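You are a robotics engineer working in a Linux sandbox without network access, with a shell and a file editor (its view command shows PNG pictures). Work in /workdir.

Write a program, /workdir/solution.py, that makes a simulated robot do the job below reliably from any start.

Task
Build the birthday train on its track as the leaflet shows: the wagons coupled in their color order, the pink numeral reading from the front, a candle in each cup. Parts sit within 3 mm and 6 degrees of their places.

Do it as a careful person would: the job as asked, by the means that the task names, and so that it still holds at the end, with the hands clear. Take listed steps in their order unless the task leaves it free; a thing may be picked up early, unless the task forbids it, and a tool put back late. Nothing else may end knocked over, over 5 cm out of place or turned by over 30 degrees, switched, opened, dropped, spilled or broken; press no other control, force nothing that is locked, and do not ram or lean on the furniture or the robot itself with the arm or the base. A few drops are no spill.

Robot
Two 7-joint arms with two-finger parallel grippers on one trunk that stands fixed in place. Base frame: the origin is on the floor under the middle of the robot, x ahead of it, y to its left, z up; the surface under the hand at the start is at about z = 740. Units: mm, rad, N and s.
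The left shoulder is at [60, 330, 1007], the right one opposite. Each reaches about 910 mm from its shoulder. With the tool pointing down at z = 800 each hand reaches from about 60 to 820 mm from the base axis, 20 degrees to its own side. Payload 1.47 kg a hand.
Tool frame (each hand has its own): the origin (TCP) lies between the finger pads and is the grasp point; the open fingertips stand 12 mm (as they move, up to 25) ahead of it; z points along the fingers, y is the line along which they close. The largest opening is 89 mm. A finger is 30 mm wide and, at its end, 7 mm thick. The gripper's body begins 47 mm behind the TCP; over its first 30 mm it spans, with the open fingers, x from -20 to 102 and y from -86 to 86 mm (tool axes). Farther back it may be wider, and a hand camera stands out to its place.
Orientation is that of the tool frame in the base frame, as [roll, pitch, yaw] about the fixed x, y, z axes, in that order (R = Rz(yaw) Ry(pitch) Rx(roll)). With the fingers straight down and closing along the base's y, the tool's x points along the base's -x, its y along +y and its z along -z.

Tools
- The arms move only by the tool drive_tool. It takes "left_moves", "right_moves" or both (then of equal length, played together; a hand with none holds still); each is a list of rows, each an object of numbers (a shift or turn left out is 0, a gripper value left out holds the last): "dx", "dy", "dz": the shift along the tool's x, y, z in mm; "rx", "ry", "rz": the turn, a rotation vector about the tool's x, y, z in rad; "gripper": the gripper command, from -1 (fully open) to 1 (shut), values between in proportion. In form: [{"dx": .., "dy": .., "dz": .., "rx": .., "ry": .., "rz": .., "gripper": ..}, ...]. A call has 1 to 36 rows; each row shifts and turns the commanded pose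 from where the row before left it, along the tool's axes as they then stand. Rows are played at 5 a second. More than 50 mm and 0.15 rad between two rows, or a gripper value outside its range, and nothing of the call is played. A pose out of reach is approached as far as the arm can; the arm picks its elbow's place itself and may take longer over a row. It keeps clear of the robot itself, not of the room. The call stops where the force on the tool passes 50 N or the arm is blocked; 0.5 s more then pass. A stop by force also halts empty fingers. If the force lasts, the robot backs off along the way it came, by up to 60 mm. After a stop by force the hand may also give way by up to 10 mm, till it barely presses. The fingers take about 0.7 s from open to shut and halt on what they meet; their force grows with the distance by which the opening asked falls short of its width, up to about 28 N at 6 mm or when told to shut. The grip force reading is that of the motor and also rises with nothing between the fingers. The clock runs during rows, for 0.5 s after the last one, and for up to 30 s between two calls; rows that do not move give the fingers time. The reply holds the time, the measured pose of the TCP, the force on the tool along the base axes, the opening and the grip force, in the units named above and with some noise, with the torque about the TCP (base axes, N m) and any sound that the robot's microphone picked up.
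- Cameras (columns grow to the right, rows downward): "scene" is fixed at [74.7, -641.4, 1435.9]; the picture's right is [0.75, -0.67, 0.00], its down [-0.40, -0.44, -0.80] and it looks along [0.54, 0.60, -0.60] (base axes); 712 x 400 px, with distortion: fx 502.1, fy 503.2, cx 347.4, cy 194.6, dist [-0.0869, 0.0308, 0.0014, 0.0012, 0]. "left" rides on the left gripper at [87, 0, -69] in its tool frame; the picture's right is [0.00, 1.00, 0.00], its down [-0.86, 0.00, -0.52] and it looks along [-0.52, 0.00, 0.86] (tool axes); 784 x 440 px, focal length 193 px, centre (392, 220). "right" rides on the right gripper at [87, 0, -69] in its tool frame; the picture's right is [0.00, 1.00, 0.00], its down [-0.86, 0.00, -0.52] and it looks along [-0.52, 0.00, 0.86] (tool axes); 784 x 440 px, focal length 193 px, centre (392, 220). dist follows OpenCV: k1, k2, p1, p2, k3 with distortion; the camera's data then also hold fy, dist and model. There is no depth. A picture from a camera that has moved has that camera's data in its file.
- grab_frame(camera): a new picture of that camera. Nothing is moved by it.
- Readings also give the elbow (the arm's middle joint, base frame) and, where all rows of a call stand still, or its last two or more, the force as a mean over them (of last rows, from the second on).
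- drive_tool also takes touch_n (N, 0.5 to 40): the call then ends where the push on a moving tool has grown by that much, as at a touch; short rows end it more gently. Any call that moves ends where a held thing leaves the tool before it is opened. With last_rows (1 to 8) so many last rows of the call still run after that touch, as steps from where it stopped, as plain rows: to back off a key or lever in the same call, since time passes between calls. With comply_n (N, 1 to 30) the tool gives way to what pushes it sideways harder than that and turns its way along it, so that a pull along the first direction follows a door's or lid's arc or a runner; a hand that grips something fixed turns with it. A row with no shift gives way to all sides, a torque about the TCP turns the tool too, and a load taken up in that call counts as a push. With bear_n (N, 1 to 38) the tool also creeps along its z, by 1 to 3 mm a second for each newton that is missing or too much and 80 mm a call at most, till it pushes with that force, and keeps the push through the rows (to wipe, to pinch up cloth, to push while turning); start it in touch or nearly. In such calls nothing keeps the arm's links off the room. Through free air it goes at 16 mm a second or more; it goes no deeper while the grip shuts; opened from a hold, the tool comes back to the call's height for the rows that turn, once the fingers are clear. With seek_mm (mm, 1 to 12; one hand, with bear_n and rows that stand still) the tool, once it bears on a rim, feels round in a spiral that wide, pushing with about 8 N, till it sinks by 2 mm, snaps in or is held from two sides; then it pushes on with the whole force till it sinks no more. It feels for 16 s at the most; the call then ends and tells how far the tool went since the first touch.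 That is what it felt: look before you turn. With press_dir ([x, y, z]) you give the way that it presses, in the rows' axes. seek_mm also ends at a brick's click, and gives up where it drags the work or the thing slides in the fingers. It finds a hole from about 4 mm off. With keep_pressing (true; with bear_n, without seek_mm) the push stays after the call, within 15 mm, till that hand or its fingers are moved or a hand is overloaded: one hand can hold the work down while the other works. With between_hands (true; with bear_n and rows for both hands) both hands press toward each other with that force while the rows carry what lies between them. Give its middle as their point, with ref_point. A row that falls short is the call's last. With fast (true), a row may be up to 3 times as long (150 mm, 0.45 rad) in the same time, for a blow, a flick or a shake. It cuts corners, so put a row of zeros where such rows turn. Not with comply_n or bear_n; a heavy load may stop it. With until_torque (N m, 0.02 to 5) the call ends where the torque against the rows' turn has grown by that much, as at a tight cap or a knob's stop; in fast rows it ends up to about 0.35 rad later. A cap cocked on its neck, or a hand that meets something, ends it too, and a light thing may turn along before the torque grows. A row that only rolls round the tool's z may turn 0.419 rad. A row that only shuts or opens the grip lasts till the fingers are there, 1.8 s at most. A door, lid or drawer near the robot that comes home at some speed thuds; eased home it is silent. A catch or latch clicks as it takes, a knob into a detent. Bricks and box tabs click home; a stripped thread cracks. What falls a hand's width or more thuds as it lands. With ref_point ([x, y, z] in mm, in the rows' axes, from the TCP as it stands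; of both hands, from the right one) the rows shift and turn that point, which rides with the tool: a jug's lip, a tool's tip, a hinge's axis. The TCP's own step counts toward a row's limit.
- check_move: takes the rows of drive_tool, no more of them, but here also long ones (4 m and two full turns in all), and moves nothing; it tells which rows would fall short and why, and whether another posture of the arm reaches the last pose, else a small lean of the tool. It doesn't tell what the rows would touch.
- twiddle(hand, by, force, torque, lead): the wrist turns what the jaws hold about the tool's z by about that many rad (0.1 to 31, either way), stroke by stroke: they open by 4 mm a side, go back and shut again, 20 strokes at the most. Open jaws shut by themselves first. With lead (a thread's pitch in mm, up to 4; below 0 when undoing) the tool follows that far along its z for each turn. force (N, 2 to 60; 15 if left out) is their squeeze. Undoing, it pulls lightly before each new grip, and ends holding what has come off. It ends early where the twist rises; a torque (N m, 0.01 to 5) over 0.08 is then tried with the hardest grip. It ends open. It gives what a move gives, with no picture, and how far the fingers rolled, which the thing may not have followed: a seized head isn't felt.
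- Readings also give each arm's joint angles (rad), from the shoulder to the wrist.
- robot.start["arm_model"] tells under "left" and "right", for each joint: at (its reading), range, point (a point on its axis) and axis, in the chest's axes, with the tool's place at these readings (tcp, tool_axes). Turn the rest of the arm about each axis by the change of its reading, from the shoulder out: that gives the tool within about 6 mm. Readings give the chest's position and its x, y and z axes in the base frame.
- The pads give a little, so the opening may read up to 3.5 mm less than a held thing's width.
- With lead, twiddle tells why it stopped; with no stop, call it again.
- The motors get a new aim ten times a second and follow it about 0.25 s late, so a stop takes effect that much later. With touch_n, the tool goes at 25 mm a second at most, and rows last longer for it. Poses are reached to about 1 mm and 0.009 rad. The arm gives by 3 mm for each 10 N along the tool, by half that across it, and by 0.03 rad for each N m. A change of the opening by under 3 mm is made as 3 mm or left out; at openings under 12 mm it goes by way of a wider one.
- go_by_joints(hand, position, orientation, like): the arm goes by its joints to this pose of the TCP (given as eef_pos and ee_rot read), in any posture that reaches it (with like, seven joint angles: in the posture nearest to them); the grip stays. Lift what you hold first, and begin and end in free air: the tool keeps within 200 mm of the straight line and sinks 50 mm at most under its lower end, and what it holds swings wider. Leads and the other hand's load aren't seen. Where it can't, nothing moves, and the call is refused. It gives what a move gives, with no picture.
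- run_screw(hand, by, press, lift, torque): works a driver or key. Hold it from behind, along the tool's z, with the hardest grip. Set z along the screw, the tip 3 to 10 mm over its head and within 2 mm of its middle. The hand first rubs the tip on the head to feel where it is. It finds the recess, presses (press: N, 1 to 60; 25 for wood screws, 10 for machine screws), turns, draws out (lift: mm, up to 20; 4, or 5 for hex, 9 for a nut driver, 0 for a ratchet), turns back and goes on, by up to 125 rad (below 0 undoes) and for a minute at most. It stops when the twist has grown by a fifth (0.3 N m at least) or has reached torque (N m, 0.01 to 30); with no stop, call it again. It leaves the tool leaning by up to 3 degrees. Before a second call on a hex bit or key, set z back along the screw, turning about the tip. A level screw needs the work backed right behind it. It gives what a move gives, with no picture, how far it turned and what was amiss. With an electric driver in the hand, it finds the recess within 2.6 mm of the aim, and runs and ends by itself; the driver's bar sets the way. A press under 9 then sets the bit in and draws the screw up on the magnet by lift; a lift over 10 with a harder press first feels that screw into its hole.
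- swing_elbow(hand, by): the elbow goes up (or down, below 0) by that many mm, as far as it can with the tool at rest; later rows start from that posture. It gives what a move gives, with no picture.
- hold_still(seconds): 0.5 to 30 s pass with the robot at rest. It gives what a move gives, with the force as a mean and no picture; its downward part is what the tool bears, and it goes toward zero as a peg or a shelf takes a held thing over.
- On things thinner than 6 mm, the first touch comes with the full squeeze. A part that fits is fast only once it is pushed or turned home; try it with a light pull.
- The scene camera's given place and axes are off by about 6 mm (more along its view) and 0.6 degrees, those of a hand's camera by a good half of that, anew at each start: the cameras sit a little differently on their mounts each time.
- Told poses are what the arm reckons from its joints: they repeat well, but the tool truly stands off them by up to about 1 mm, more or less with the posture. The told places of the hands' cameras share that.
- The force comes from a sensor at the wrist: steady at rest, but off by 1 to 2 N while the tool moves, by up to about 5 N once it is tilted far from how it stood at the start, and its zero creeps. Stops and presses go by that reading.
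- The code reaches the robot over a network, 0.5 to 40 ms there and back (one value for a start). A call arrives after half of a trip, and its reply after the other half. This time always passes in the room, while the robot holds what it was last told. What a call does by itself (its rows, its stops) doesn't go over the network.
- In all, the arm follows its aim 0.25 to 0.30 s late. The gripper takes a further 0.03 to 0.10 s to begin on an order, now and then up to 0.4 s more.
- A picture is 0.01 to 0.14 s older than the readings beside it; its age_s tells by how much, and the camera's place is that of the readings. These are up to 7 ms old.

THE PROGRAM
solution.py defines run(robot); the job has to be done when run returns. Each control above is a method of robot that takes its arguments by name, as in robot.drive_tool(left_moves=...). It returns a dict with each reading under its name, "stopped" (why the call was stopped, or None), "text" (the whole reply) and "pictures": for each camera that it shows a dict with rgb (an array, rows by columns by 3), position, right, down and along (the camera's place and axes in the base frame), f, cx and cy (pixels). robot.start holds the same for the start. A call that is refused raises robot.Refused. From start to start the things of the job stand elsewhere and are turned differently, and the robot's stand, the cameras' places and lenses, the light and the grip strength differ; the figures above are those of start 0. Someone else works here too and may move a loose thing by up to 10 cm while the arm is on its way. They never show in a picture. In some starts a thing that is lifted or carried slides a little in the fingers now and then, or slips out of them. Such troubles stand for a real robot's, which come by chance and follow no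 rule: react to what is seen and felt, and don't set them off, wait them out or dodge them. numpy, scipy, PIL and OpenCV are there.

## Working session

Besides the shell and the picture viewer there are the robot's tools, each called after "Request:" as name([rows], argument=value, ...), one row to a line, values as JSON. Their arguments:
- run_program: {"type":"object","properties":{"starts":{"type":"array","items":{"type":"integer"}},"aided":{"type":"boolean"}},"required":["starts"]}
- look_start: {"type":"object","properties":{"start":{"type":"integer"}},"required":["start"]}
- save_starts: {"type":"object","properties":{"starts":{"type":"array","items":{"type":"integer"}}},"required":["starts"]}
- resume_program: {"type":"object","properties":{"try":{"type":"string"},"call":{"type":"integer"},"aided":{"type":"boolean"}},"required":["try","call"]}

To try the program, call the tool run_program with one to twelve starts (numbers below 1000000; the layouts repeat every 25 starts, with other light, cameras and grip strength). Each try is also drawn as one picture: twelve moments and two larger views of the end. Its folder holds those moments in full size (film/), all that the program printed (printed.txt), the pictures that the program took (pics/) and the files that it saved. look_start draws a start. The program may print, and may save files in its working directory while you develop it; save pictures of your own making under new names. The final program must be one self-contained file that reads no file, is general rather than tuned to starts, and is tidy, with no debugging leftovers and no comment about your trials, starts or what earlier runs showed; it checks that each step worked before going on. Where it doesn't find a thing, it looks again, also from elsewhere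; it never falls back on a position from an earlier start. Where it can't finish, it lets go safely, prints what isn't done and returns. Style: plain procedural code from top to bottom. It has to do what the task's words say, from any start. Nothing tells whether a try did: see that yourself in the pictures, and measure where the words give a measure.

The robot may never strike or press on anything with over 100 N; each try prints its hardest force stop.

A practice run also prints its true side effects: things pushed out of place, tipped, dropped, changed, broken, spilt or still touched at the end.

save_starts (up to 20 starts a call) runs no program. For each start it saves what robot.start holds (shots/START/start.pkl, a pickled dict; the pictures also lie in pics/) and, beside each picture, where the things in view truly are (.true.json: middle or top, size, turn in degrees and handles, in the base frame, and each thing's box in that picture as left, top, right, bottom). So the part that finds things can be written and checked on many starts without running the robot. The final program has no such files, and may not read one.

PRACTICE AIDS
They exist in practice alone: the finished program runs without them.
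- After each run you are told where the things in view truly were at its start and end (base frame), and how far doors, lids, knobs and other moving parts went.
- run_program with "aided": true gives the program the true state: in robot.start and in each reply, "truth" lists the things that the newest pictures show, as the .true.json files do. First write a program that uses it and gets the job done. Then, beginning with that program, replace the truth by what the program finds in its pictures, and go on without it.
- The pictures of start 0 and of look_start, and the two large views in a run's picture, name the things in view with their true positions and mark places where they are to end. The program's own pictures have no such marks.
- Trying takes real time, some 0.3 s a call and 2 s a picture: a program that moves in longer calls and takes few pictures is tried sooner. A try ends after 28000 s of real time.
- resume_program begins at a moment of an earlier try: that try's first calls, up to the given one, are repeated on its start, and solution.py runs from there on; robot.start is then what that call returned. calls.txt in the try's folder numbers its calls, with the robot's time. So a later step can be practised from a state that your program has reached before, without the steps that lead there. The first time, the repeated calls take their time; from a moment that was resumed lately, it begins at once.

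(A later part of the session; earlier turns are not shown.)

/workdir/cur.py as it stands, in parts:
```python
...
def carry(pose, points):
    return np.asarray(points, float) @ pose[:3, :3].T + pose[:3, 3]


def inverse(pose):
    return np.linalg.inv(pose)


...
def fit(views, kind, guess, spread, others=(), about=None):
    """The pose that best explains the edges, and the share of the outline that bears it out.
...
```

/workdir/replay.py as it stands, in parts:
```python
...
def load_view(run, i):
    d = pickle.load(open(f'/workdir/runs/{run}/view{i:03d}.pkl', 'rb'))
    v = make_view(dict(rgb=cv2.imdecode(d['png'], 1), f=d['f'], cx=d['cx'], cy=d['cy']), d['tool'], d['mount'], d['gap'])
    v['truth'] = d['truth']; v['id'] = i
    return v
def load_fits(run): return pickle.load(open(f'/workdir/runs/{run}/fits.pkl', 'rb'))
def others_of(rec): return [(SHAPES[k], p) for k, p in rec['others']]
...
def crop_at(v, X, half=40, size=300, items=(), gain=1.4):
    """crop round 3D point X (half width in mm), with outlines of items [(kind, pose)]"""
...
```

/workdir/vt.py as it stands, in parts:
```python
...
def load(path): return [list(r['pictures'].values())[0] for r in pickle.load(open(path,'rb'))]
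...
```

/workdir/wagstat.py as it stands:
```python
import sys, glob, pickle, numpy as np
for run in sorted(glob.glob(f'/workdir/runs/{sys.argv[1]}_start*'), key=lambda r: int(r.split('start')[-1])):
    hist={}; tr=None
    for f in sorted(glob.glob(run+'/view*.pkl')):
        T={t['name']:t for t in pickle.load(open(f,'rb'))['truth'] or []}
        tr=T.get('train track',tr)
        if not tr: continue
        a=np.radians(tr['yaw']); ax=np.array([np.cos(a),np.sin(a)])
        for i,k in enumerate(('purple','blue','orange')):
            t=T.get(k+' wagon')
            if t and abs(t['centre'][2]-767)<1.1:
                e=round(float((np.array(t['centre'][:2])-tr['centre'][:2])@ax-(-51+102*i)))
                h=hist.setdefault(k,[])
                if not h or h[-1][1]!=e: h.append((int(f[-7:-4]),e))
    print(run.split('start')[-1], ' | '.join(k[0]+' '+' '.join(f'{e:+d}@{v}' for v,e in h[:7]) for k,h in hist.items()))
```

Request:
run_program(starts=[52,54,55,56,57,58,59,63,65,66,68,71], aided=true)

```text
start 52: the program ran to its end; ended at 643 s after 377 calls; force stops 0; side effects: none; picture: runs/022_start52/film.png
truly, at the start (base frame, mm): train track middle [485.0, 108.0, 768.0], turned -92.0 degrees; engine boiler middle [584.0, 419.0, 767.0], turned -93.0 degrees; smoke stack middle [642.0, 533.0, 755.0], turned 38.0 degrees; engine cab middle [359.0, 302.0, 763.0], turned 159.0 degrees; purple wagon middle [640.0, 290.0, 755.0], turned -87.0 degrees; blue wagon middle [712.0, 445.0, 755.0], turned -86.0 degrees; orange wagon middle [731.0, 248.0, 755.0], turned -88.0 degrees; number four middle [643.0, 190.0, 772.0], turned -108.0 degrees; candle cup middle [615.0, -19.0, 750.0], turned -124.0 degrees; birthday candle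 middle [682.0, -78.0, 781.0], turned -89.0 degrees; candle cup middle [571.0, -153.0, 750.0], turned -151.0 degrees; birthday candle middle [683.0, -128.0, 781.0], turned -89.0 degrees; candle cup middle [563.0, -239.0, 750.0], turned 87.0 degrees; birthday candle middle [684.0, -178.0, 781.0], turned -89.0 degrees; candle cup middle [600.0, -309.0, 750.0], turned -75.0 degrees; birthday candle middle [685.0, -228.0, 781.0], turned -89.0 degrees
truly, at the end (base frame, mm): train track middle [485.0, 108.0, 768.0], turned -92.0 degrees; engine boiler middle [492.0, 293.0, 801.0], turned -92.0 degrees; smoke stack middle [492.0, 306.0, 832.0], turned -113.0 degrees; engine cab middle [490.0, 240.0, 805.0], turned -3.0 degrees; purple wagon middle [486.0, 158.0, 767.0], turned -92.0 degrees; blue wagon middle [483.0, 57.0, 767.0], turned -92.0 degrees; orange wagon middle [479.0, -45.0, 767.0], turned -92.0 degrees; number four middle [487.0, 158.0, 806.0], turned -92.0 degrees; candle cup middle [484.0, 78.0, 784.0], turned 110.0 degrees; birthday candle middle [484.0, 78.0, 814.0], turned 133.0 degrees; candle cup middle [483.0, 35.0, 784.0], turned 79.0 degrees; birthday candle middle [483.0, 35.0, 814.0], turned 147.0 degrees; candle cup middle [480.0, -24.0, 784.0], turned -98.0 degrees; birthday candle middle [480.0, -23.0, 814.0], turned -136.0 degrees; candle cup middle [478.0, -68.0, 784.0], turned 170.0 degrees; birthday candle middle [478.0, -68.0, 814.0], turned 163.0 degrees
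cab: it slipped out of the fingers
cup 3: it slipped out of the fingers
The train is built.
clock 643 real 902

start 54: the program ran to its end; ended at 530 s after 331 calls; force stops 0; side effects: none; picture: runs/022_start54/film.png
truly, at the start (base frame, mm): train track middle [524.0, 103.0, 768.0], turned -99.0 degrees; engine boiler middle [662.0, 487.0, 767.0], turned 5.0 degrees; smoke stack middle [469.0, 392.0, 755.0], turned 39.0 degrees; engine cab middle [624.0, 388.0, 763.0], turned -32.0 degrees; purple wagon middle [647.0, 145.0, 755.0], turned -94.0 degrees; blue wagon middle [705.0, 327.0, 755.0], turned -98.0 degrees; orange wagon middle [736.0, 179.0, 755.0], turned -90.0 degrees; number four middle [684.0, -231.0, 772.0], turned -90.0 degrees; candle cup middle [752.0, -111.0, 750.0], turned -55.0 degrees; birthday candle middle [743.0, -204.0, 781.0], turned -95.0 degrees; candle cup middle [651.0, -142.0, 750.0], turned -109.0 degrees; birthday candle middle [739.0, -254.0, 781.0], turned -95.0 degrees; candle cup middle [516.0, -285.0, 750.0], turned -76.0 degrees; birthday candle middle [735.0, -304.0, 781.0], turned -95.0 degrees; candle cup middle [495.0, -354.0, 750.0], turned -67.0 degrees; birthday candle middle [731.0, -354.0, 781.0], turned -95.0 degrees
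truly, at the end (base frame, mm): train track middle [524.0, 103.0, 768.0], turned -99.0 degrees; engine boiler middle [553.0, 286.0, 801.0], turned -99.0 degrees; smoke stack middle [554.0, 299.0, 832.0], turned -180.0 degrees; engine cab middle [544.0, 234.0, 805.0], turned 171.0 degrees; purple wagon middle [532.0, 152.0, 767.0], turned -99.0 degrees; blue wagon middle [516.0, 52.0, 767.0], turned -99.0 degrees; orange wagon middle [500.0, -49.0, 767.0], turned -99.0 degrees; number four middle [532.0, 152.0, 806.0], turned -99.0 degrees; candle cup middle [513.0, 30.0, 784.0], turned -81.0 degrees; birthday candle middle [520.0, 73.0, 814.0], turned 52.0 degrees; candle cup middle [520.0, 73.0, 784.0], turned 108.0 degrees; birthday candle middle [513.0, 30.0, 814.0], turned 142.0 degrees; candle cup middle [504.0, -28.0, 784.0], turned -112.0 degrees; birthday candle middle [503.0, -28.0, 814.0], turned -98.0 degrees; candle cup middle [497.0, -71.0, 784.0], turned 180.0 degrees; birthday candle middle [497.0, -71.0, 814.0], turned -113.0 degrees
The train is built.
clock 530 real 789

start 55: the program ran to its end; ended at 572 s after 361 calls; force stops 0; side effects: none; picture: runs/022_start55/film.png
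truly, at the start (base frame, mm): train track middle [460.0, -76.0, 768.0], turned -178.0 degrees; engine boiler middle [725.0, 215.0, 767.0], turned 4.0 degrees; smoke stack middle [409.0, 56.0, 755.0], turned 88.0 degrees; engine cab middle [475.0, 206.0, 763.0], turned 10.0 degrees; purple wagon middle [652.0, 111.0, 755.0], turned -76.0 degrees; blue wagon middle [743.0, 318.0, 755.0], turned -146.0 degrees; orange wagon middle [745.0, 121.0, 755.0], turned -92.0 degrees; number four middle [433.0, -446.0, 772.0], turned -73.0 degrees; candle cup middle [505.0, -246.0, 750.0], turned -109.0 degrees; birthday candle middle [711.0, -165.0, 781.0], turned -86.0 degrees; candle cup middle [548.0, -323.0, 750.0], turned -59.0 degrees; birthday candle middle [714.0, -215.0, 781.0], turned -86.0 degrees; candle cup middle [608.0, -279.0, 750.0], turned -41.0 degrees; birthday candle middle [718.0, -265.0, 781.0], turned -86.0 degrees; candle cup middle [746.0, -406.0, 750.0], turned -115.0 degrees; birthday candle middle [721.0, -314.0, 781.0], turned -86.0 degrees
truly, at the end (base frame, mm): train track middle [460.0, -76.0, 768.0], turned -179.0 degrees; engine boiler middle [645.0, -72.0, 801.0], turned -179.0 degrees; smoke stack middle [659.0, -72.0, 832.0], turned -104.0 degrees; engine cab middle [592.0, -73.0, 805.0], turned -89.0 degrees; purple wagon middle [511.0, -75.0, 767.0], turned -179.0 degrees; blue wagon middle [409.0, -77.0, 767.0], turned -179.0 degrees; orange wagon middle [307.0, -79.0, 767.0], turned -178.0 degrees; number four middle [510.0, -74.0, 806.0], turned -178.0 degrees; candle cup middle [431.0, -76.0, 784.0], turned -91.0 degrees; birthday candle middle [431.0, -76.0, 814.0], turned -133.0 degrees; candle cup middle [386.0, -77.0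, 784.0], turned -133.0 degrees; birthday candle middle [386.0, -78.0, 814.0], turned 167.0 degrees; candle cup middle [328.0, -78.0, 784.0], turned -95.0 degrees; birthday candle middle [328.0, -78.0, 814.0], turned -179.0 degrees; candle cup middle [285.0, -80.0, 784.0], turned -77.0 degrees; birthday candle middle [285.0, -79.0, 814.0], turned -162.0 degrees
boiler: the arm fell short
purple wagon: it slipped out of the fingers
The train is built.
clock 572 real 841

start 56: the program ran to its end; ended at 815 s after 496 calls; force stops 0; side effects: none; picture: runs/022_start56/film.png
truly, at the start (base frame, mm): train track middle [540.0, 2.0, 768.0], turned -91.0 degrees; engine boiler middle [512.0, 300.0, 767.0], turned -116.0 degrees; smoke stack middle [336.0, 222.0, 755.0], turned -44.0 degrees; engine cab middle [633.0, 21.0, 763.0], turned 43.0 degrees; purple wagon middle [655.0, 158.0, 755.0], turned -99.0 degrees; blue wagon middle [788.0, 347.0, 755.0], turned 47.0 degrees; orange wagon middle [741.0, 167.0, 755.0], turned -95.0 degrees; number four middle [376.0, -129.0, 772.0], turned 173.0 degrees; candle cup middle [662.0, -85.0, 750.0], turned -127.0 degrees; birthday candle middle [717.0, -203.0, 781.0], turned -86.0 degrees; candle cup middle [664.0, -228.0, 750.0], turned 54.0 degrees; birthday candle middle [721.0, -252.0, 781.0], turned -86.0 degrees; candle cup middle [550.0, -322.0, 750.0], turned -111.0 degrees; birthday candle middle [724.0, -302.0, 781.0], turned -86.0 degrees; candle cup middle [561.0, -402.0, 750.0], turned -52.0 degrees; birthday candle middle [728.0, -352.0, 781.0], turned -86.0 degrees
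truly, at the end (base frame, mm): train track middle [540.0, 2.0, 768.0], turned -91.0 degrees; engine boiler middle [543.0, 187.0, 801.0], turned -91.0 degrees; smoke stack middle [543.0, 200.0, 832.0], turned -120.0 degrees; engine cab middle [542.0, 134.0, 805.0], turned -1.0 degrees; purple wagon middle [541.0, 54.0, 767.0], turned -91.0 degrees; blue wagon middle [539.0, -47.0, 767.0], turned -91.0 degrees; orange wagon middle [536.0, -147.0, 767.0], turned -91.0 degrees; number four middle [541.0, 53.0, 806.0], turned -91.0 degrees; candle cup middle [539.0, -25.0, 784.0], turned -174.0 degrees; birthday candle middle [538.0, -25.0, 814.0], turned -136.0 degrees; candle cup middle [538.0, -69.0, 784.0], turned -23.0 degrees; birthday candle middle [538.0, -69.0, 814.0], turned 149.0 degrees; candle cup middle [536.0, -125.0, 784.0], turned 163.0 degrees; birthday candle middle [536.0, -125.0, 814.0], turned 15.0 degrees; candle cup middle [536.0, -170.0, 784.0], turned 172.0 degrees; birthday candle middle [536.0, -169.0, 814.0], turned 149.0 degrees
boiler: it has turned in the fingers
cab: it is no longer there
cup 1: it was moved
cup 2: it may not sit right
candle 3: it does not go in
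The train is built.
clock 815 real 1231

start 57: the program ran to its end; ended at 496 s after 318 calls; force stops 0; side effects: none; picture: runs/022_start57/film.png
truly, at the start (base frame, mm): train track middle [488.0, -34.0, 768.0], turned -97.0 degrees; engine boiler middle [585.0, 240.0, 767.0], turned 179.0 degrees; smoke stack middle [761.0, 261.0, 755.0], turned 91.0 degrees; engine cab middle [700.0, 322.0, 763.0], turned 77.0 degrees; purple wagon middle [633.0, 96.0, 755.0], turned -105.0 degrees; blue wagon middle [733.0, 421.0, 755.0], turned 18.0 degrees; orange wagon middle [752.0, 144.0, 755.0], turned -95.0 degrees; number four middle [618.0, -385.0, 772.0], turned 83.0 degrees; candle cup middle [583.0, -126.0, 750.0], turned -98.0 degrees; birthday candle middle [704.0, -129.0, 781.0], turned -99.0 degrees; candle cup middle [602.0, -252.0, 750.0], turned -102.0 degrees; birthday candle middle [696.0, -179.0, 781.0], turned -99.0 degrees; candle cup middle [560.0, -332.0, 750.0], turned -64.0 degrees; birthday candle middle [689.0, -228.0, 781.0], turned -99.0 degrees; candle cup middle [720.0, -356.0, 750.0], turned 119.0 degrees; birthday candle middle [681.0, -278.0, 781.0], turned -99.0 degrees
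truly, at the end (base frame, mm): train track middle [488.0, -34.0, 768.0], turned -97.0 degrees; engine boiler middle [509.0, 152.0, 801.0], turned -97.0 degrees; smoke stack middle [511.0, 165.0, 832.0], turned 159.0 degrees; engine cab middle [503.0, 98.0, 805.0], turned 83.0 degrees; purple wagon middle [494.0, 16.0, 767.0], turned -97.0 degrees; blue wagon middle [482.0, -86.0, 767.0], turned -97.0 degrees; orange wagon middle [471.0, -187.0, 767.0], turned -97.0 degrees; number four middle [494.0, 15.0, 806.0], turned -97.0 degrees; candle cup middle [485.0, -64.0, 784.0], turned 107.0 degrees; birthday candle middle [484.0, -64.0, 814.0], turned -96.0 degrees; candle cup middle [480.0, -108.0, 784.0], turned -118.0 degrees; birthday candle middle [480.0, -108.0, 814.0], turned 158.0 degrees; candle cup middle [473.0, -165.0, 784.0], turned -119.0 degrees; birthday candle middle [472.0, -166.0, 814.0], turned -157.0 degrees; candle cup middle [468.0, -209.0, 784.0], turned 61.0 degrees; birthday candle middle [468.0, -208.0, 814.0], turned 173.0 degrees
The train is built.
clock 496 real 744

start 58: the program ran to its end; ended at 565 s after 330 calls; force stops 0; side effects: none; picture: runs/022_start58/film.png
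truly, at the start (base frame, mm): train track middle [462.0, 115.0, 768.0], turned -89.0 degrees; engine boiler middle [529.0, 553.0, 767.0], turned -76.0 degrees; smoke stack middle [341.0, 367.0, 755.0], turned -114.0 degrees; engine cab middle [677.0, 269.0, 763.0], turned 176.0 degrees; purple wagon middle [577.0, 164.0, 755.0], turned -73.0 degrees; blue wagon middle [765.0, 521.0, 755.0], turned -73.0 degrees; orange wagon middle [745.0, 262.0, 755.0], turned -88.0 degrees; number four middle [863.0, -160.0, 772.0], turned -42.0 degrees; candle cup middle [694.0, -23.0, 750.0], turned -124.0 degrees; birthday candle middle [733.0, -88.0, 781.0], turned -90.0 degrees; candle cup middle [541.0, -196.0, 750.0], turned 18.0 degrees; birthday candle middle [734.0, -138.0, 781.0], turned -90.0 degrees; candle cup middle [551.0, -250.0, 750.0], turned -58.0 degrees; birthday candle middle [734.0, -188.0, 781.0], turned -90.0 degrees; candle cup middle [623.0, -284.0, 750.0], turned -7.0 degrees; birthday candle middle [734.0, -238.0, 781.0], turned -90.0 degrees
truly, at the end (base frame, mm): train track middle [462.0, 115.0, 768.0], turned -89.0 degrees; engine boiler middle [460.0, 301.0, 801.0], turned -89.0 degrees; smoke stack middle [460.0, 314.0, 832.0], turned 67.0 degrees; engine cab middle [460.0, 247.0, 805.0], turned 1.0 degrees; purple wagon middle [462.0, 167.0, 767.0], turned -89.0 degrees; blue wagon middle [463.0, 65.0, 767.0], turned -89.0 degrees; orange wagon middle [465.0, -38.0, 767.0], turned -89.0 degrees; number four middle [462.0, 166.0, 806.0], turned -89.0 degrees; candle cup middle [463.0, 85.0, 784.0], turned 55.0 degrees; birthday candle middle [464.0, 85.0, 814.0], turned 46.0 degrees; candle cup middle [463.0, 42.0, 784.0], turned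 175.0 degrees; birthday candle middle [463.0, 42.0, 814.0], turned -59.0 degrees; candle cup middle [465.0, -17.0, 784.0], turned 174.0 degrees; birthday candle middle [465.0, -17.0, 814.0], turned -163.0 degrees; candle cup middle [466.0, -60.0, 784.0], turned -11.0 degrees; birthday candle middle [466.0, -60.0, 814.0], turned -164.0 degrees
cup 1: it is no longer there
cup 4: it is no longer there
The train is built.
clock 565 real 816

start 59: the program ran to its end; ended at 513 s after 312 calls; force stops 0; side effects: none; picture: runs/022_start59/film.png
truly, at the start (base frame, mm): train track middle [539.0, -4.0, 768.0], turned -94.0 degrees; engine boiler middle [429.0, 178.0, 767.0], turned -113.0 degrees; smoke stack middle [411.0, 360.0, 755.0], turned -22.0 degrees; engine cab middle [791.0, 306.0, 763.0], turned -178.0 degrees; purple wagon middle [658.0, 200.0, 755.0], turned -89.0 degrees; blue wagon middle [670.0, 326.0, 755.0], turned -161.0 degrees; orange wagon middle [736.0, 171.0, 755.0], turned -97.0 degrees; number four middle [875.0, -350.0, 772.0], turned -64.0 degrees; candle cup middle [628.0, -60.0, 750.0], turned -117.0 degrees; birthday candle middle [748.0, -119.0, 781.0], turned -107.0 degrees; candle cup middle [630.0, -213.0, 750.0], turned 104.0 degrees; birthday candle middle [733.0, -167.0, 781.0], turned -107.0 degrees; candle cup middle [618.0, -272.0, 750.0], turned -30.0 degrees; birthday candle middle [719.0, -215.0, 781.0], turned -107.0 degrees; candle cup middle [633.0, -394.0, 750.0], turned 1.0 degrees; birthday candle middle [704.0, -263.0, 781.0], turned -107.0 degrees
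truly, at the end (base frame, mm): train track middle [539.0, -4.0, 768.0], turned -94.0 degrees; engine boiler middle [551.0, 181.0, 801.0], turned -94.0 degrees; smoke stack middle [552.0, 194.0, 832.0], turned -145.0 degrees; engine cab middle [548.0, 128.0, 805.0], turned -94.0 degrees; purple wagon middle [542.0, 48.0, 767.0], turned -94.0 degrees; blue wagon middle [536.0, -53.0, 767.0], turned -94.0 degrees; orange wagon middle [529.0, -156.0, 767.0], turned -94.0 degrees; number four middle [542.0, 47.0, 806.0], turned -94.0 degrees; candle cup middle [538.0, -32.0, 784.0], turned 153.0 degrees; birthday candle middle [537.0, -32.0, 814.0], turned -64.0 degrees; candle cup middle [534.0, -76.0, 784.0], turned -111.0 degrees; birthday candle middle [535.0, -76.0, 814.0], turned -64.0 degrees; candle cup middle [531.0, -134.0, 784.0], turned 177.0 degrees; birthday candle middle [531.0, -134.0, 814.0], turned 116.0 degrees; candle cup middle [527.0, -178.0, 784.0], turned -137.0 degrees; birthday candle middle [527.0, -178.0, 814.0], turned 146.0 degrees
The train is built.
clock 513 real 771

start 63: the program ran to its end; ended at 523 s after 334 calls; force stops 0; side effects: none; picture: runs/022_start63/film.png
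truly, at the start (base frame, mm): train track middle [535.0, 0.0, 768.0], turned -90.0 degrees; engine boiler middle [506.0, 298.0, 767.0], turned -178.0 degrees; smoke stack middle [665.0, 351.0, 755.0], turned 151.0 degrees; engine cab middle [431.0, 36.0, 763.0], turned -85.0 degrees; purple wagon middle [702.0, 178.0, 755.0], turned -92.0 degrees; blue wagon middle [807.0, 306.0, 755.0], turned -94.0 degrees; orange wagon middle [713.0, 40.0, 755.0], turned -127.0 degrees; number four middle [632.0, -66.0, 772.0], turned -167.0 degrees; candle cup middle [747.0, -77.0, 750.0], turned -63.0 degrees; birthday candle middle [715.0, -205.0, 781.0], turned -79.0 degrees; candle cup middle [650.0, -230.0, 750.0], turned -107.0 degrees; birthday candle middle [725.0, -254.0, 781.0], turned -79.0 degrees; candle cup middle [604.0, -309.0, 750.0], turned -59.0 degrees; birthday candle middle [734.0, -303.0, 781.0], turned -79.0 degrees; candle cup middle [522.0, -366.0, 750.0], turned -83.0 degrees; birthday candle middle [743.0, -352.0, 781.0], turned -79.0 degrees
truly, at the end (base frame, mm): train track middle [535.0, 0.0, 768.0], turned -90.0 degrees; engine boiler middle [535.0, 186.0, 801.0], turned -90.0 degrees; smoke stack middle [535.0, 199.0, 832.0], turned -14.0 degrees; engine cab middle [535.0, 132.0, 805.0], turned -90.0 degrees; purple wagon middle [535.0, 51.0, 767.0], turned -90.0 degrees; blue wagon middle [536.0, -51.0, 767.0], turned -90.0 degrees; orange wagon middle [536.0, -152.0, 767.0], turned -90.0 degrees; number four middle [535.0, 50.0, 806.0], turned -90.0 degrees; candle cup middle [536.0, -30.0, 784.0], turned 22.0 degrees; birthday candle middle [536.0, -30.0, 814.0], turned 135.0 degrees; candle cup middle [535.0, -73.0, 784.0], turned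 22.0 degrees; birthday candle middle [535.0, -73.0, 814.0], turned -164.0 degrees; candle cup middle [535.0, -130.0, 784.0], turned -69.0 degrees; birthday candle middle [535.0, -130.0, 814.0], turned -164.0 degrees; candle cup middle [536.0, -174.0, 784.0], turned -114.0 degrees; birthday candle middle [535.0, -174.0, 814.0], turned 150.0 degrees
boiler: it is no longer there
The train is built.
clock 524 real 788

start 65: the program ran to its end; ended at 504 s after 301 calls; force stops 0; side effects: none; picture: runs/022_start65/film.png
truly, at the start (base frame, mm): train track middle [502.0, -91.0, 768.0], turned -103.0 degrees; engine boiler middle [545.0, 236.0, 767.0], turned 20.0 degrees; smoke stack middle [529.0, 343.0, 755.0], turned 4.0 degrees; engine cab middle [358.0, 199.0, 763.0], turned -28.0 degrees; purple wagon middle [654.0, 105.0, 755.0], turned -85.0 degrees; blue wagon middle [714.0, 397.0, 755.0], turned -68.0 degrees; orange wagon middle [740.0, 116.0, 755.0], turned -90.0 degrees; number four middle [639.0, -30.0, 772.0], turned -140.0 degrees; candle cup middle [625.0, -193.0, 750.0], turned -66.0 degrees; birthday candle middle [700.0, -231.0, 781.0], turned -76.0 degrees; candle cup middle [627.0, -282.0, 750.0], turned -91.0 degrees; birthday candle middle [713.0, -280.0, 781.0], turned -76.0 degrees; candle cup middle [600.0, -362.0, 750.0], turned -108.0 degrees; birthday candle middle [725.0, -328.0, 781.0], turned -76.0 degrees; candle cup middle [593.0, -443.0, 750.0], turned -28.0 degrees; birthday candle middle [738.0, -377.0, 781.0], turned -76.0 degrees
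truly, at the end (base frame, mm): train track middle [503.0, -91.0, 768.0], turned -103.0 degrees; engine boiler middle [543.0, 91.0, 801.0], turned -103.0 degrees; smoke stack middle [546.0, 103.0, 832.0], turned -116.0 degrees; engine cab middle [531.0, 38.0, 805.0], turned -103.0 degrees; purple wagon middle [514.0, -42.0, 767.0], turned -103.0 degrees; blue wagon middle [492.0, -141.0, 767.0], turned -103.0 degrees; orange wagon middle [469.0, -239.0, 767.0], turned -103.0 degrees; number four middle [514.0, -43.0, 806.0], turned -103.0 degrees; candle cup middle [497.0, -120.0, 784.0], turned 131.0 degrees; birthday candle middle [496.0, -120.0, 814.0], turned 78.0 degrees; candle cup middle [487.0, -163.0, 784.0], turned -82.0 degrees; birthday candle middle [487.0, -163.0, 814.0], turned -117.0 degrees; candle cup middle [474.0, -219.0, 784.0], turned 180.0 degrees; birthday candle middle [474.0, -218.0, 814.0], turned 108.0 degrees; candle cup middle [464.0, -261.0, 784.0], turned -171.0 degrees; birthday candle middle [464.0, -261.0, 814.0], turned -72.0 degrees
The train is built.
clock 504 real 754

start 66: the program ran to its end; ended at 557 s after 331 calls; force stops 0; side effects: none; picture: runs/022_start66/film.png
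truly, at the start (base frame, mm): train track middle [551.0, -82.0, 768.0], turned -92.0 degrees; engine boiler middle [330.0, 15.0, 767.0], turned 153.0 degrees; smoke stack middle [302.0, 241.0, 755.0], turned 175.0 degrees; engine cab middle [711.0, -108.0, 763.0], turned -13.0 degrees; purple wagon middle [648.0, 83.0, 755.0], turned -89.0 degrees; blue wagon middle [656.0, 272.0, 755.0], turned -85.0 degrees; orange wagon middle [738.0, 123.0, 755.0], turned -94.0 degrees; number four middle [837.0, -366.0, 772.0], turned 168.0 degrees; candle cup middle [736.0, -209.0, 750.0], turned -120.0 degrees; birthday candle middle [703.0, -278.0, 781.0], turned -84.0 degrees; candle cup middle [633.0, -317.0, 750.0], turned -134.0 degrees; birthday candle middle [709.0, -327.0, 781.0], turned -84.0 degrees; candle cup middle [579.0, -388.0, 750.0], turned -126.0 degrees; birthday candle middle [714.0, -377.0, 781.0], turned -84.0 degrees; candle cup middle [610.0, -506.0, 750.0], turned 134.0 degrees; birthday candle middle [720.0, -427.0, 781.0], turned -84.0 degrees
truly, at the end (base frame, mm): train track middle [551.0, -82.0, 768.0], turned -92.0 degrees; engine boiler middle [556.0, 104.0, 801.0], turned -92.0 degrees; smoke stack middle [556.0, 117.0, 832.0], turned 158.0 degrees; engine cab middle [555.0, 50.0, 805.0], turned 88.0 degrees; purple wagon middle [553.0, -31.0, 767.0], turned -92.0 degrees; blue wagon middle [550.0, -132.0, 767.0], turned -92.0 degrees; orange wagon middle [547.0, -234.0, 767.0], turned -92.0 degrees; number four middle [552.0, -32.0, 806.0], turned -91.0 degrees; candle cup middle [550.0, -110.0, 784.0], turned 22.0 degrees; birthday candle middle [550.0, -110.0, 814.0], turned 132.0 degrees; candle cup middle [548.0, -154.0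, 784.0], turned 19.0 degrees; birthday candle middle [549.0, -154.0, 814.0], turned 134.0 degrees; candle cup middle [547.0, -213.0, 784.0], turned 157.0 degrees; birthday candle middle [547.0, -213.0, 814.0], turned 178.0 degrees; candle cup middle [546.0, -256.0, 784.0], turned 133.0 degrees; birthday candle middle [546.0, -256.0, 814.0], turned 163.0 degrees
purple wagon: it was moved
The train is built.
clock 557 real 836

start 68: the program ran to its end; ended at 508 s after 311 calls; force stops 0; side effects: none; picture: runs/022_start68/film.png
truly, at the start (base frame, mm): train track middle [496.0, 66.0, 768.0], turned -86.0 degrees; engine boiler middle [625.0, 318.0, 767.0], turned -124.0 degrees; smoke stack middle [651.0, 390.0, 755.0], turned 48.0 degrees; engine cab middle [465.0, 386.0, 763.0], turned 17.0 degrees; purple wagon middle [628.0, 148.0, 755.0], turned -116.0 degrees; blue wagon middle [765.0, 334.0, 755.0], turned -101.0 degrees; orange wagon middle [752.0, 123.0, 755.0], turned -95.0 degrees; number four middle [761.0, -363.0, 772.0], turned -102.0 degrees; candle cup middle [606.0, -152.0, 750.0], turned -63.0 degrees; birthday candle middle [746.0, -137.0, 781.0], turned -100.0 degrees; candle cup middle [615.0, -203.0, 750.0], turned -62.0 degrees; birthday candle middle [737.0, -186.0, 781.0], turned -100.0 degrees; candle cup middle [582.0, -302.0, 750.0], turned -150.0 degrees; birthday candle middle [728.0, -235.0, 781.0], turned -100.0 degrees; candle cup middle [548.0, -253.0, 750.0], turned -67.0 degrees; birthday candle middle [719.0, -284.0, 781.0], turned -100.0 degrees
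truly, at the end (base frame, mm): train track middle [496.0, 66.0, 768.0], turned -86.0 degrees; engine boiler middle [483.0, 252.0, 801.0], turned -86.0 degrees; smoke stack middle [483.0, 264.0, 832.0], turned -84.0 degrees; engine cab middle [487.0, 198.0, 805.0], turned 4.0 degrees; purple wagon middle [493.0, 116.0, 767.0], turned -86.0 degrees; blue wagon middle [500.0, 15.0, 767.0], turned -86.0 degrees; orange wagon middle [507.0, -86.0, 767.0], turned -86.0 degrees; number four middle [493.0, 115.0, 806.0], turned -86.0 degrees; candle cup middle [498.0, 36.0, 784.0], turned -89.0 degrees; birthday candle middle [498.0, 36.0, 814.0], turned -56.0 degrees; candle cup middle [502.0, -7.0, 784.0], turned -64.0 degrees; birthday candle middle [502.0, -7.0, 814.0], turned -86.0 degrees; candle cup middle [508.0, -108.0, 784.0], turned 134.0 degrees; birthday candle middle [505.0, -65.0, 814.0], turned -59.0 degrees; candle cup middle [505.0, -65.0, 784.0], turned -78.0 degrees; birthday candle middle [508.0, -108.0, 814.0], turned -86.0 degrees
The train is built.
clock 508 real 755

start 71: the program ran to its end; ended at 536 s after 328 calls; force stops 0; side effects: none; picture: runs/022_start71/film.png
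truly, at the start (base frame, mm): train track middle [541.0, 41.0, 768.0], turned -92.0 degrees; engine boiler middle [408.0, 184.0, 767.0], turned -39.0 degrees; smoke stack middle [440.0, 333.0, 755.0], turned -167.0 degrees; engine cab middle [644.0, 498.0, 763.0], turned 98.0 degrees; purple wagon middle [636.0, 89.0, 755.0], turned -90.0 degrees; blue wagon middle [619.0, 377.0, 755.0], turned -171.0 degrees; orange wagon middle [745.0, 141.0, 755.0], turned -92.0 degrees; number four middle [348.0, -209.0, 772.0], turned -174.0 degrees; candle cup middle [704.0, -99.0, 750.0], turned -72.0 degrees; birthday candle middle [773.0, -213.0, 781.0], turned -96.0 degrees; candle cup middle [630.0, -156.0, 750.0], turned -92.0 degrees; birthday candle middle [768.0, -263.0, 781.0], turned -96.0 degrees; candle cup middle [579.0, -298.0, 750.0], turned -123.0 degrees; birthday candle middle [762.0, -312.0, 781.0], turned -96.0 degrees; candle cup middle [603.0, -225.0, 750.0], turned -40.0 degrees; birthday candle middle [757.0, -362.0, 781.0], turned -96.0 degrees
truly, at the end (base frame, mm): train track middle [540.0, 42.0, 768.0], turned -91.0 degrees; engine boiler middle [545.0, 227.0, 801.0], turned -92.0 degrees; smoke stack middle [546.0, 240.0, 832.0], turned -6.0 degrees; engine cab middle [544.0, 174.0, 805.0], turned 89.0 degrees; purple wagon middle [542.0, 92.0, 767.0], turned -92.0 degrees; blue wagon middle [539.0, -10.0, 767.0], turned -91.0 degrees; orange wagon middle [536.0, -112.0, 767.0], turned -91.0 degrees; number four middle [543.0, 91.0, 806.0], turned -92.0 degrees; candle cup middle [538.0, -33.0, 784.0], turned -179.0 degrees; birthday candle middle [540.0, 11.0, 814.0], turned 14.0 degrees; candle cup middle [539.0, 11.0, 784.0], turned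 -153.0 degrees; birthday candle middle [539.0, -33.0, 814.0], turned 28.0 degrees; candle cup middle [536.0, -134.0, 784.0], turned 130.0 degrees; birthday candle middle [537.0, -91.0, 814.0], turned 28.0 degrees; candle cup middle [537.0, -91.0, 784.0], turned 139.0 degrees; birthday candle middle [536.0, -135.0, 814.0], turned 13.0 degrees
The train is built.
clock 536 real 788
```

```bash
cd /workdir && python3 wagstat.py 022; python3 stats.py 022 q | head -12; f=runs/022_start56/trace.txt; grep calibrate $f; grep -E "=====|SETBACK|make_view" $f | awk '/=====/{printf "\n%s %s %s:",$1,$4,$5} /make_view/{printf " %s",$3} /SETBACK/{printf " !!"}' | tail -28
```

```text
52 p +1@32 | b +1@37 +0@91 | o +0@42
54 p +1@28 | b +1@33 | o +1@38
55 p +0@36 | b +0@41 | o +0@46
56 p +1@37 -1@96 | b +1@42 +0@67 -2@96 | o +1@47 -1@95 -3@96 -4@111
57 p +1@27 | b +0@32 +1@47 | o +1@37
58 p -1@27 | b -1@32 | o -1@37 +0@85
59 p -1@27 | b -1@32 -2@47 | o -1@37
63 p +0@31 | b +0@36 | o +0@41 -1@66
65 p +1@27 | b +1@32 +0@37 | o +0@37 -1@62
66 p +0@32 | b -1@37 | o +0@42 -1@87
68 p +1@27 | b +0@32 | o -1@37
71 p +1@27 | b +1@32 | o +1@37
52: boilL1 cabL[it slipped out of the ] cab cabL1 stacL1 purpL1 blueL1 oranL1 numeL1 cp1L1 cp2R1 cp3R[it slipped out of the ] cp3 cp3R*/6 cp3 cp3L*/48 cp3R1 cp4R1 cn1R1 cn2R1 cn3R1 cn4R1
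54: boilL8 cabL1 stacL2 purpL1 blueL1 oranL1 numeR1 cp1R1 cp2R/101 cp3R1 cp4R1 cn1R/101 cn2R1 cn3R1 cn4R1
55: boilL3[the arm fell short] boilR2 cabR1 stacR2 purpL[it slipped out of the ] purp purpL1 blueL1 oranL/101 numeR2 cp1R1 cp2R1 cp3R2 cp4R1 cn1R1 cn2R1 cn3R1 cn4R1
56: boilL1[it has turned in the f] boil boilL3 cabL[it is no longer there] cab cabL1 stacL2 purpL1 blueL/201 oranL1 numeL1 cp1R[it was moved] cp1 cp1R1 cp2R2[it may not sit right] cp2 cp3R1 cp4R1 cn1R1 cn2R1 cn3R25[it does not go in] cn3 cn3R1 cn4R1
57: boilL1 cabL1 stacL/101 purpL1 blueL1 oranL/201 numeR2 cp1R5 cp2R1 cp3R1 cp4R1 cn1R1 cn2R1 cn3R1 cn4R1
58: boilL1 cabL1 stacL/101 purpL1 blueL/101 oranL1 numeR/352 cp1R[it is no longer there] cp1 cp1R1 cp2R1 cp3R1 cp4R[it is no longer there] cp4 cp4R1 cn1R/101 cn2R/101 cn3R1 cn4R1
59: boilL1 cabL/101 stacL2 purpL1 blueL1 oranL1 numeR/352 cp1R1 cp2R1 cp3R1 cp4R1 cn1R/101 cn2R/101 cn3R1 cn4R1
63: boilL[it is no longer there] boil boilL3 cabL1 stacL2 purpL1 blueL/101 oranR/201 numeR5 cp1R/101 cp2R1 cp3R1 cp4R1 cn1R1 cn2R1 cn3R1 cn4R1
65: boilL1 cabL1 stacL1 purpL1 blueL1 oranL/101 numeL1 cp1R1 cp2R1 cp3R1 cp4R1 cn1R1 cn2R1 cn3R1 cn4R1
66: boilL1 cabR/101 stacL/101 purpL*/10[it was moved] purp purpL/101 blueL1 oranL/201 numeR/204 cp1R1 cp2R1 cp3R1 cp4R1 cn1R1 cn2R1 cn3R1 cn4R1
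68: boilL1 cabL1 stacL1 purpL1 blueL1 oranL/201 numeR4 cp1R1 cp2R1 cp3R1 cp4R1 cn1R/101 cn2R/101 cn3R1 cn4R1
71: boilL1 cabL3 stacL2 purpL1 blueL1 oranL1 numeL7 cp1R1 cp2R1 cp3R1 cp4R1 cn1R/101 cn2R/101 cn3R/101 cn4R/101
   21.2   calibrate q0.90 (83.6 -0.8 -64.3 | y89.7 p-0.2 r-31.0) [0.3s]
   40.2   calibrate q1.00 (89.7 -1.2 -72.9 | y90.0 p0.0 r-30.9) [0.3s]
 v0 v1 v2 v3 v4 v5 v6 v7
40.2 boiler : v8 v9 !! v10
87.0 boiler : v11 v12 v13
101.3 boiler : v14 v15 v16 v17 v18
140.7 cab : v19 !!
149.5 cab : v20 v21 v22
165.7 cab : v23 v24 v25 v26 v27
192.5 smoke stack: v28 v29 v30 v31 v32
221.8 purple wagon: v33 v34 v35 v36 v37
243.4 blue wagon: v38 v39 v40 v41 v42
270.8 orange wagon: v43 v44 v45 v46 v47
296.2 numeral : v48 v49 v50 v51 v52
318.9 cup 1: v53 v54 !!
337.2 cup 1: v55 v56 v57
351.3 cup 1: v58 v59 v60 v61 v62
377.3 cup 2: v63 v64 v65 v66 v67 !!
406.2 cup 2: v68 v69 v70
420.5 cup 3: v71 v72 v73 v74 v75
447.4 cup 4: v76 v77 v78 v79 v80
472.5 candle 1: v81 v82 v83 v84 v85
495.6 candle 2: v86 v87 v88 v89 v90
521.4 candle 3: v91 v92 v93 v94 v95 v96 v97 !! v98
688.5 candle 3: v99 v100 v101
702.8 candle 3: v102 v103 v104 v105 v106
730.3 candle 4: v107 v108 v109 v110 v111 v112 v113 v114 v115 v116 v117
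```

```bash
cd /workdir && f=runs/022_start56/trace.txt; n=$(grep -n "========== candle 3" $f | head -1 | cut -d: -f1); sed -n "$n,\$p" $f | awk '/SETBACK/{print; exit} {print}' | grep -E "touch_n|fit.*(cup|candle|orange)|height_left|SETBACK" | awk '!/height_left/ || !h {print} {h=/height_left/}' | sed -E 's/\{.touch_n.: //; s/stopped in.*/STOP/; s/ +/ /g; s/\| y\S+ //; s/\[0.0s\]//' | cut -c1-130 | head -64
```

```text
 528.5 fit304 candle v[91] q1.00 (725.3 -303.0 746.1 p0.0 r0.0) moved(-0.0 0.1 -0.0) 0.0deg TRUE err(1.3 -1.0 0.6) yaw -86.0
 531.9 #326 right 9 rows 5} -> [ 725.2 -302.8 811.8] gap 37.6 F [0.5 0.1 0.1] 
 531.9 fit306 candle v[92] q0.95 (725.2 -303.0 746.2 p0.0 r0.0) moved(0.0 -0.0 -0.0) 0.0deg TRUE err(1.2 -1.0 0.7) yaw -86.0
 531.9 fit308 candle v[91, 92] q0.97 (725.2 -303.0 746.2 p0.0 r0.0) moved(-0.0 0.0 -0.0) 0.0deg TRUE err(1.2 -1.0 0.7) yaw -86.0
 538.9 fit310 orange v[93] q0.75 (537.3 -152.8 752.4 p-0.2 r0.2) moved(0.1 0.4 0.2) 0.3deg TRUE err(0.3 0.4 0.3) yaw -91.0
 538.9 fit311 cup v[93] q0.86 (537.2 -130.4 774.3 p0.7 r0.3) moved(-0.2 -0.6 -0.0) 0.0deg TRUE err(0.2 -0.5 0.3) yaw 157.0
 538.9 fit312 candle v[93] q0.92 (537.5 -130.5 809.8 p-0.1 r0.1) moved(0.1 0.1 0.1) 0.1deg TRUE err(0.4 -0.5 0.3) yaw 149.0
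 538.9 fit313 candle v[93] q0.89 (537.5 -130.9 810.5 p-0.3 r0.2) moved(0.1 -0.2 4.8) 0.2deg TRUE err(0.4 -0.7 1.0) yaw 149.0
 538.9 fit314 candle v[93] q1.00 (537.3 -133.9 815.4 p-2.2 r0.0) moved(-0.1 -3.2 5.7) 2.0deg TRUE err(0.3 -2.5 5.9) yaw 149.0
 540.0 fit316 orange v[94] q0.78 (537.2 -153.6 752.1 p-0.2 r0.2) moved(-0.4 -0.7 0.1) 0.1deg TRUE err(0.1 -0.4 0.0) yaw -91.0
 540.0 fit317 cup v[94] q0.72 (537.4 -130.3 774.1 p0.7 r0.3) moved(0.3 0.8 0.1) 0.0deg TRUE err(0.4 -0.4 0.1) yaw 157.0
 540.0 fit318 candle v[94] q0.74 (537.2 -130.9 799.2 p-0.1 r0.2) moved(-0.1 -0.0 0.0) 0.1deg TRUE err(0.1 -0.8 0.7) yaw 149.0
 540.0 fit319 candle v[94] q0.75 (537.2 -130.8 799.1 p0.1 r0.1) moved(-0.1 0.1 3.9) 0.2deg TRUE err(0.1 -0.8 0.6) yaw 149.0
 540.0 fit320 candle v[94] q0.96 (537.1 -133.0 802.7 p-0.5 r-0.0) moved(-0.2 -2.1 3.5) 0.4deg TRUE err(0.1 -2.7 4.2) yaw 149.0
 542.4 #334 right 15 rows 3} -> [ 537.5 -128.2 859.2] gap 12.0 F [0. 0.4 0.5] STOP
 542.4 height_left 18.2 
 547.3 #337 right 15 rows 3} -> [ 536.8 -128.6 844.3] gap 12.0 F [0.3 0. 0. ] STOP
 547.3 height_left 3.3 
 548.9 #338 right 5 rows 8} -> [ 537. -128.6 844.3] gap 12.0 F [ 0.1 -0.1 0.1] STOP
 548.9 height_left 3.3 
 553.7 #341 right 15 rows 3} -> [ 537. -129.3 844.4] gap 12.0 F [ 0. -0.1 0.7] STOP
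 553.7 height_left 3.4 
 555.3 #342 right 5 rows 8} -> [ 537.3 -129.2 844.4] gap 12.0 F [0. 0.1 0.8] STOP
 555.3 height_left 3.4 
 560.1 #345 right 15 rows 3} -> [ 537.2 -128.8 844.5] gap 12.0 F [0.4 0.1 0.5] STOP
 560.1 height_left 3.5 
 561.6 #346 right 5 rows 8} -> [ 537.5 -128.7 844.5] gap 12.0 F [ 0.4 -0.3 0.5] STOP
 561.6 height_left 3.5 
 566.5 #349 right 15 rows 3} -> [ 537. -128.3 844.4] gap 12.0 F [ 0.4 0. -0.1] STOP
 566.5 height_left 3.4 
 568.1 #350 right 5 rows 8} -> [ 537.3 -128.2 844.4] gap 12.0 F [0.4 0.1 0.3] STOP
 568.1 height_left 3.4 
 573.0 #353 right 15 rows 3} -> [ 538.3 -128.6 844.4] gap 12.0 F [ 0.2 -0.1 -0.1] STOP
 573.0 height_left 3.4 
 574.7 #354 right 5 rows 8} -> [ 538.5 -128.5 844.3] gap 12.0 F [0. 0.1 0.4] STOP
 574.7 height_left 3.3 
 576.7 fit322 orange v[95] q0.74 (537.5 -151.2 752.3 p-0.2 r0.2) moved(0.1 2.3 0.2) 0.2deg TRUE err(1.4 -0.0 0.2) yaw -91.0
 576.7 fit323 cup v[95] q0.69 (537.8 -128.0 774.2 p0.7 r0.3) moved(0.2 -0.0 0.0) 0.0deg TRUE err(0.8 -0.1 0.2) yaw 159.0
 576.7 fit324 candle v[95] q0.95 (538.0 -130.2 799.4 p0.3 r0.2) moved(0.0 0.0 0.0) 0.1deg TRUE err(0.9 -2.3 3.9) yaw 149.0
 576.7 fit325 candle v[95] q0.93 (538.0 -129.6 798.6 p1.0 r0.2) moved(0.0 0.6 3.2) 0.8deg TRUE err(0.9 -2.2 3.1) yaw 149.0
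 576.7 fit326 candle v[95] q0.96 (538.0 -130.9 800.8 p1.2 r0.2) moved(-0.0 -0.7 1.4) 1.0deg TRUE err(0.8 -3.7 5.3) yaw 149.0
 580.3 #359 right 15 rows 3} -> [ 537.4 -126.9 848.5] gap 12.0 F [-0.1 -0.5 -0.4] STOP
 580.3 height_left 7.4 
 582.3 #360 right 7 rows 8} -> [ 538. -126.6 844.2] gap 12.0 F [ 0.1 -0.2 0.2] STOP
 582.3 height_left 3.1 
 587.2 #363 right 15 rows 3} -> [ 537.7 -127.5 844.4] gap 12.0 F [0.2 0. 0.2] STOP
 587.2 height_left 3.3 
 588.9 #364 right 5 rows 8} -> [ 538.1 -127.4 844.4] gap 12.0 F [-0.3 -0.3 0.4] STOP
 588.9 height_left 3.3 
 593.8 #367 right 15 rows 3} -> [ 537.3 -125.7 844.4] gap 12.0 F [-0.2 -0.5 0.7] STOP
 593.8 height_left 3.3 
 595.4 #368 right 5 rows 8} -> [ 537.7 -125.6 844.4] gap 12.0 F [ 0.4 -0.4 0.2] STOP
 595.4 height_left 3.3 
 600.2 #371 right 15 rows 3} -> [ 537.4 -126.8 844.4] gap 12.0 F [0.2 0.1 0. ] STOP
 600.2 height_left 3.3 
 601.8 #372 right 5 rows 8} -> [ 537.8 -126.6 844.4] gap 12.0 F [0. 0.2 0. ] STOP
 601.8 height_left 3.3 
 606.7 #375 right 15 rows 3} -> [ 538.5 -125.9 844.4] gap 12.0 F [ 0.1 -0.3 0.1] STOP
 606.7 height_left 3.3 
 608.3 #376 right 5 rows 8} -> [ 538.6 -125.9 844.4] gap 12.0 F [0.2 0. 0.3] STOP
 608.3 height_left 3.3 
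 613.3 #379 right 15 rows 3} -> [ 538.6 -126.5 844.3] gap 12.0 F [0.5 0.3 0.1] STOP
 613.3 height_left 3.2 
 614.9 #380 right 5 rows 8} -> [ 538.8 -126.5 844.3] gap 12.0 F [0.3 0. 0.4] STOP
```

```bash
cd /workdir && grep -o '"name": "train track"[^}]*' shots/0/pics/*scene*.true.json | head -1 | cut -c1-200; python3 -c "
import json,glob
T=json.load(open(glob.glob('shots/0/pics/*scene*.true.json')[0]));T=T if isinstance(T,list) else T['things']
print([(t['name'],t.get('size')) for t in T][:8])"; cat > t_end.py <<'E'
from replay import *
R=[]; ims=[]
for run in sorted(glob.glob('runs/019_start*')+glob.glob('runs/022_start*')):
    run=run.split('/')[1]; F=[f for f in load_fits(run) if 'guess' in f]
    fo=[f for f in F if f['kind']=='orange'][-1]; ft=[f for f in F if f['kind']=='track'][-1]
    V=[load_view(run,i) for i in fo['views']]; T={t['name']:t for t in V[-1]['truth']}
    tr=ft['result'][0]; ax=tr[:2,0]; o=fo['result'][0]
    true=(np.array(T['orange wagon']['centre'][:2])-T['train track']['centre'][:2])@ax-153.3
    p,q=fit(V,'track',tr,(2,1,0.7,.05,.05,.3),others_of(ft),tr)
    e=[(inverse(x)@o)[0,3]-318 for x in (tr,p)]
    R.append([x-true for x in e]); print(run,'true %.1f'%true,'frozen %.1f free %.1f'%tuple(e),end=' | ')
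    if len(ims)<6: ims+=[crop_at(v,carry(tr,(380,0,14)),60,330,[('track',tr)]) for v in V]
R=np.array(R); print('\n',R.mean(0),R.std(0),abs(R).max(0))
cv2.imwrite('view/a.png',np.vstack([np.hstack(ims[:3]),np.hstack(ims[3:])]))
E
OMP_NUM_THREADS=1 python3 t_end.py
```

```text
"name": "train track", "centre": [528.0, 102.0, 768.0], "size": [460.0, 80.0, 56.0], "yaw": -90.0, "tilt": 0, "foot_top_z": [740.0, 796.0], "box": [204, 154, 360, 278]
[('train track', [460.0, 80.0, 56.0]), ('engine boiler', [62.0, 32.0, 54.0]), ('smoke stack', [25.0, 25.0, 31.0]), ('engine cab', [40.0, 40.0, 47.0]), ('purple wagon', [118.0, 53.0, 30.0]), ('blue wagon', [118.0, 53.0, 30.0]), ('orange wagon', [118.0, 53.0, 30.0]), ('number four', [40.0, 16.0, 64.0])]
019_start10 true -0.3 frozen 0.8 free -0.5 | 019_start11 true -0.3 frozen -0.3 free -0.8 | 019_start19 true -1.3 frozen -0.7 free -2.7 | 019_start22 true 1.6 frozen 0.9 free 1.9 | 019_start24 true -1.3 frozen -1.1 free 0.3 | 019_start25 true -0.3 frozen -0.2 free 0.1 | 019_start27 true 1.8 frozen 1.4 free 2.1 | 019_start3 true -0.3 frozen 0.7 free -1.8 | 019_start30 true -0.2 frozen -0.6 free -0.3 | 019_start33 true 0.7 frozen -0.1 free 0.2 | 019_start37 true -0.3 frozen -0.0 free 0.4 | 019_start39 true -1.3 frozen -2.1 free -1.6 | 022_start52 true -0.2 frozen -0.1 free 0.8 | 022_start54 true 0.6 frozen 0.9 free 0.6 | 022_start55 true -0.3 frozen -0.8 free -0.0 | 022_start56 true -4.3 frozen -2.9 free -3.3 | 022_start57 true 0.6 frozen 0.4 free 2.2 | 022_start58 true -0.3 frozen -0.7 free 0.5 | 022_start59 true -1.0 frozen -0.4 free -1.3 | 022_start63 true -1.3 frozen -0.7 free 0.8 | 022_start65 true -1.4 frozen -1.0 free -0.9 | 022_start66 true -1.2 frozen -1.2 free 0.2 | 022_start68 true -0.9 frozen -1.2 free -2.4 | 022_start71 true 0.8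 frozen -0.3 free 0.6 | 
 [0.04102218 0.22540528] [0.63385707 0.93988412] [1.33999902 2.06948474]
```

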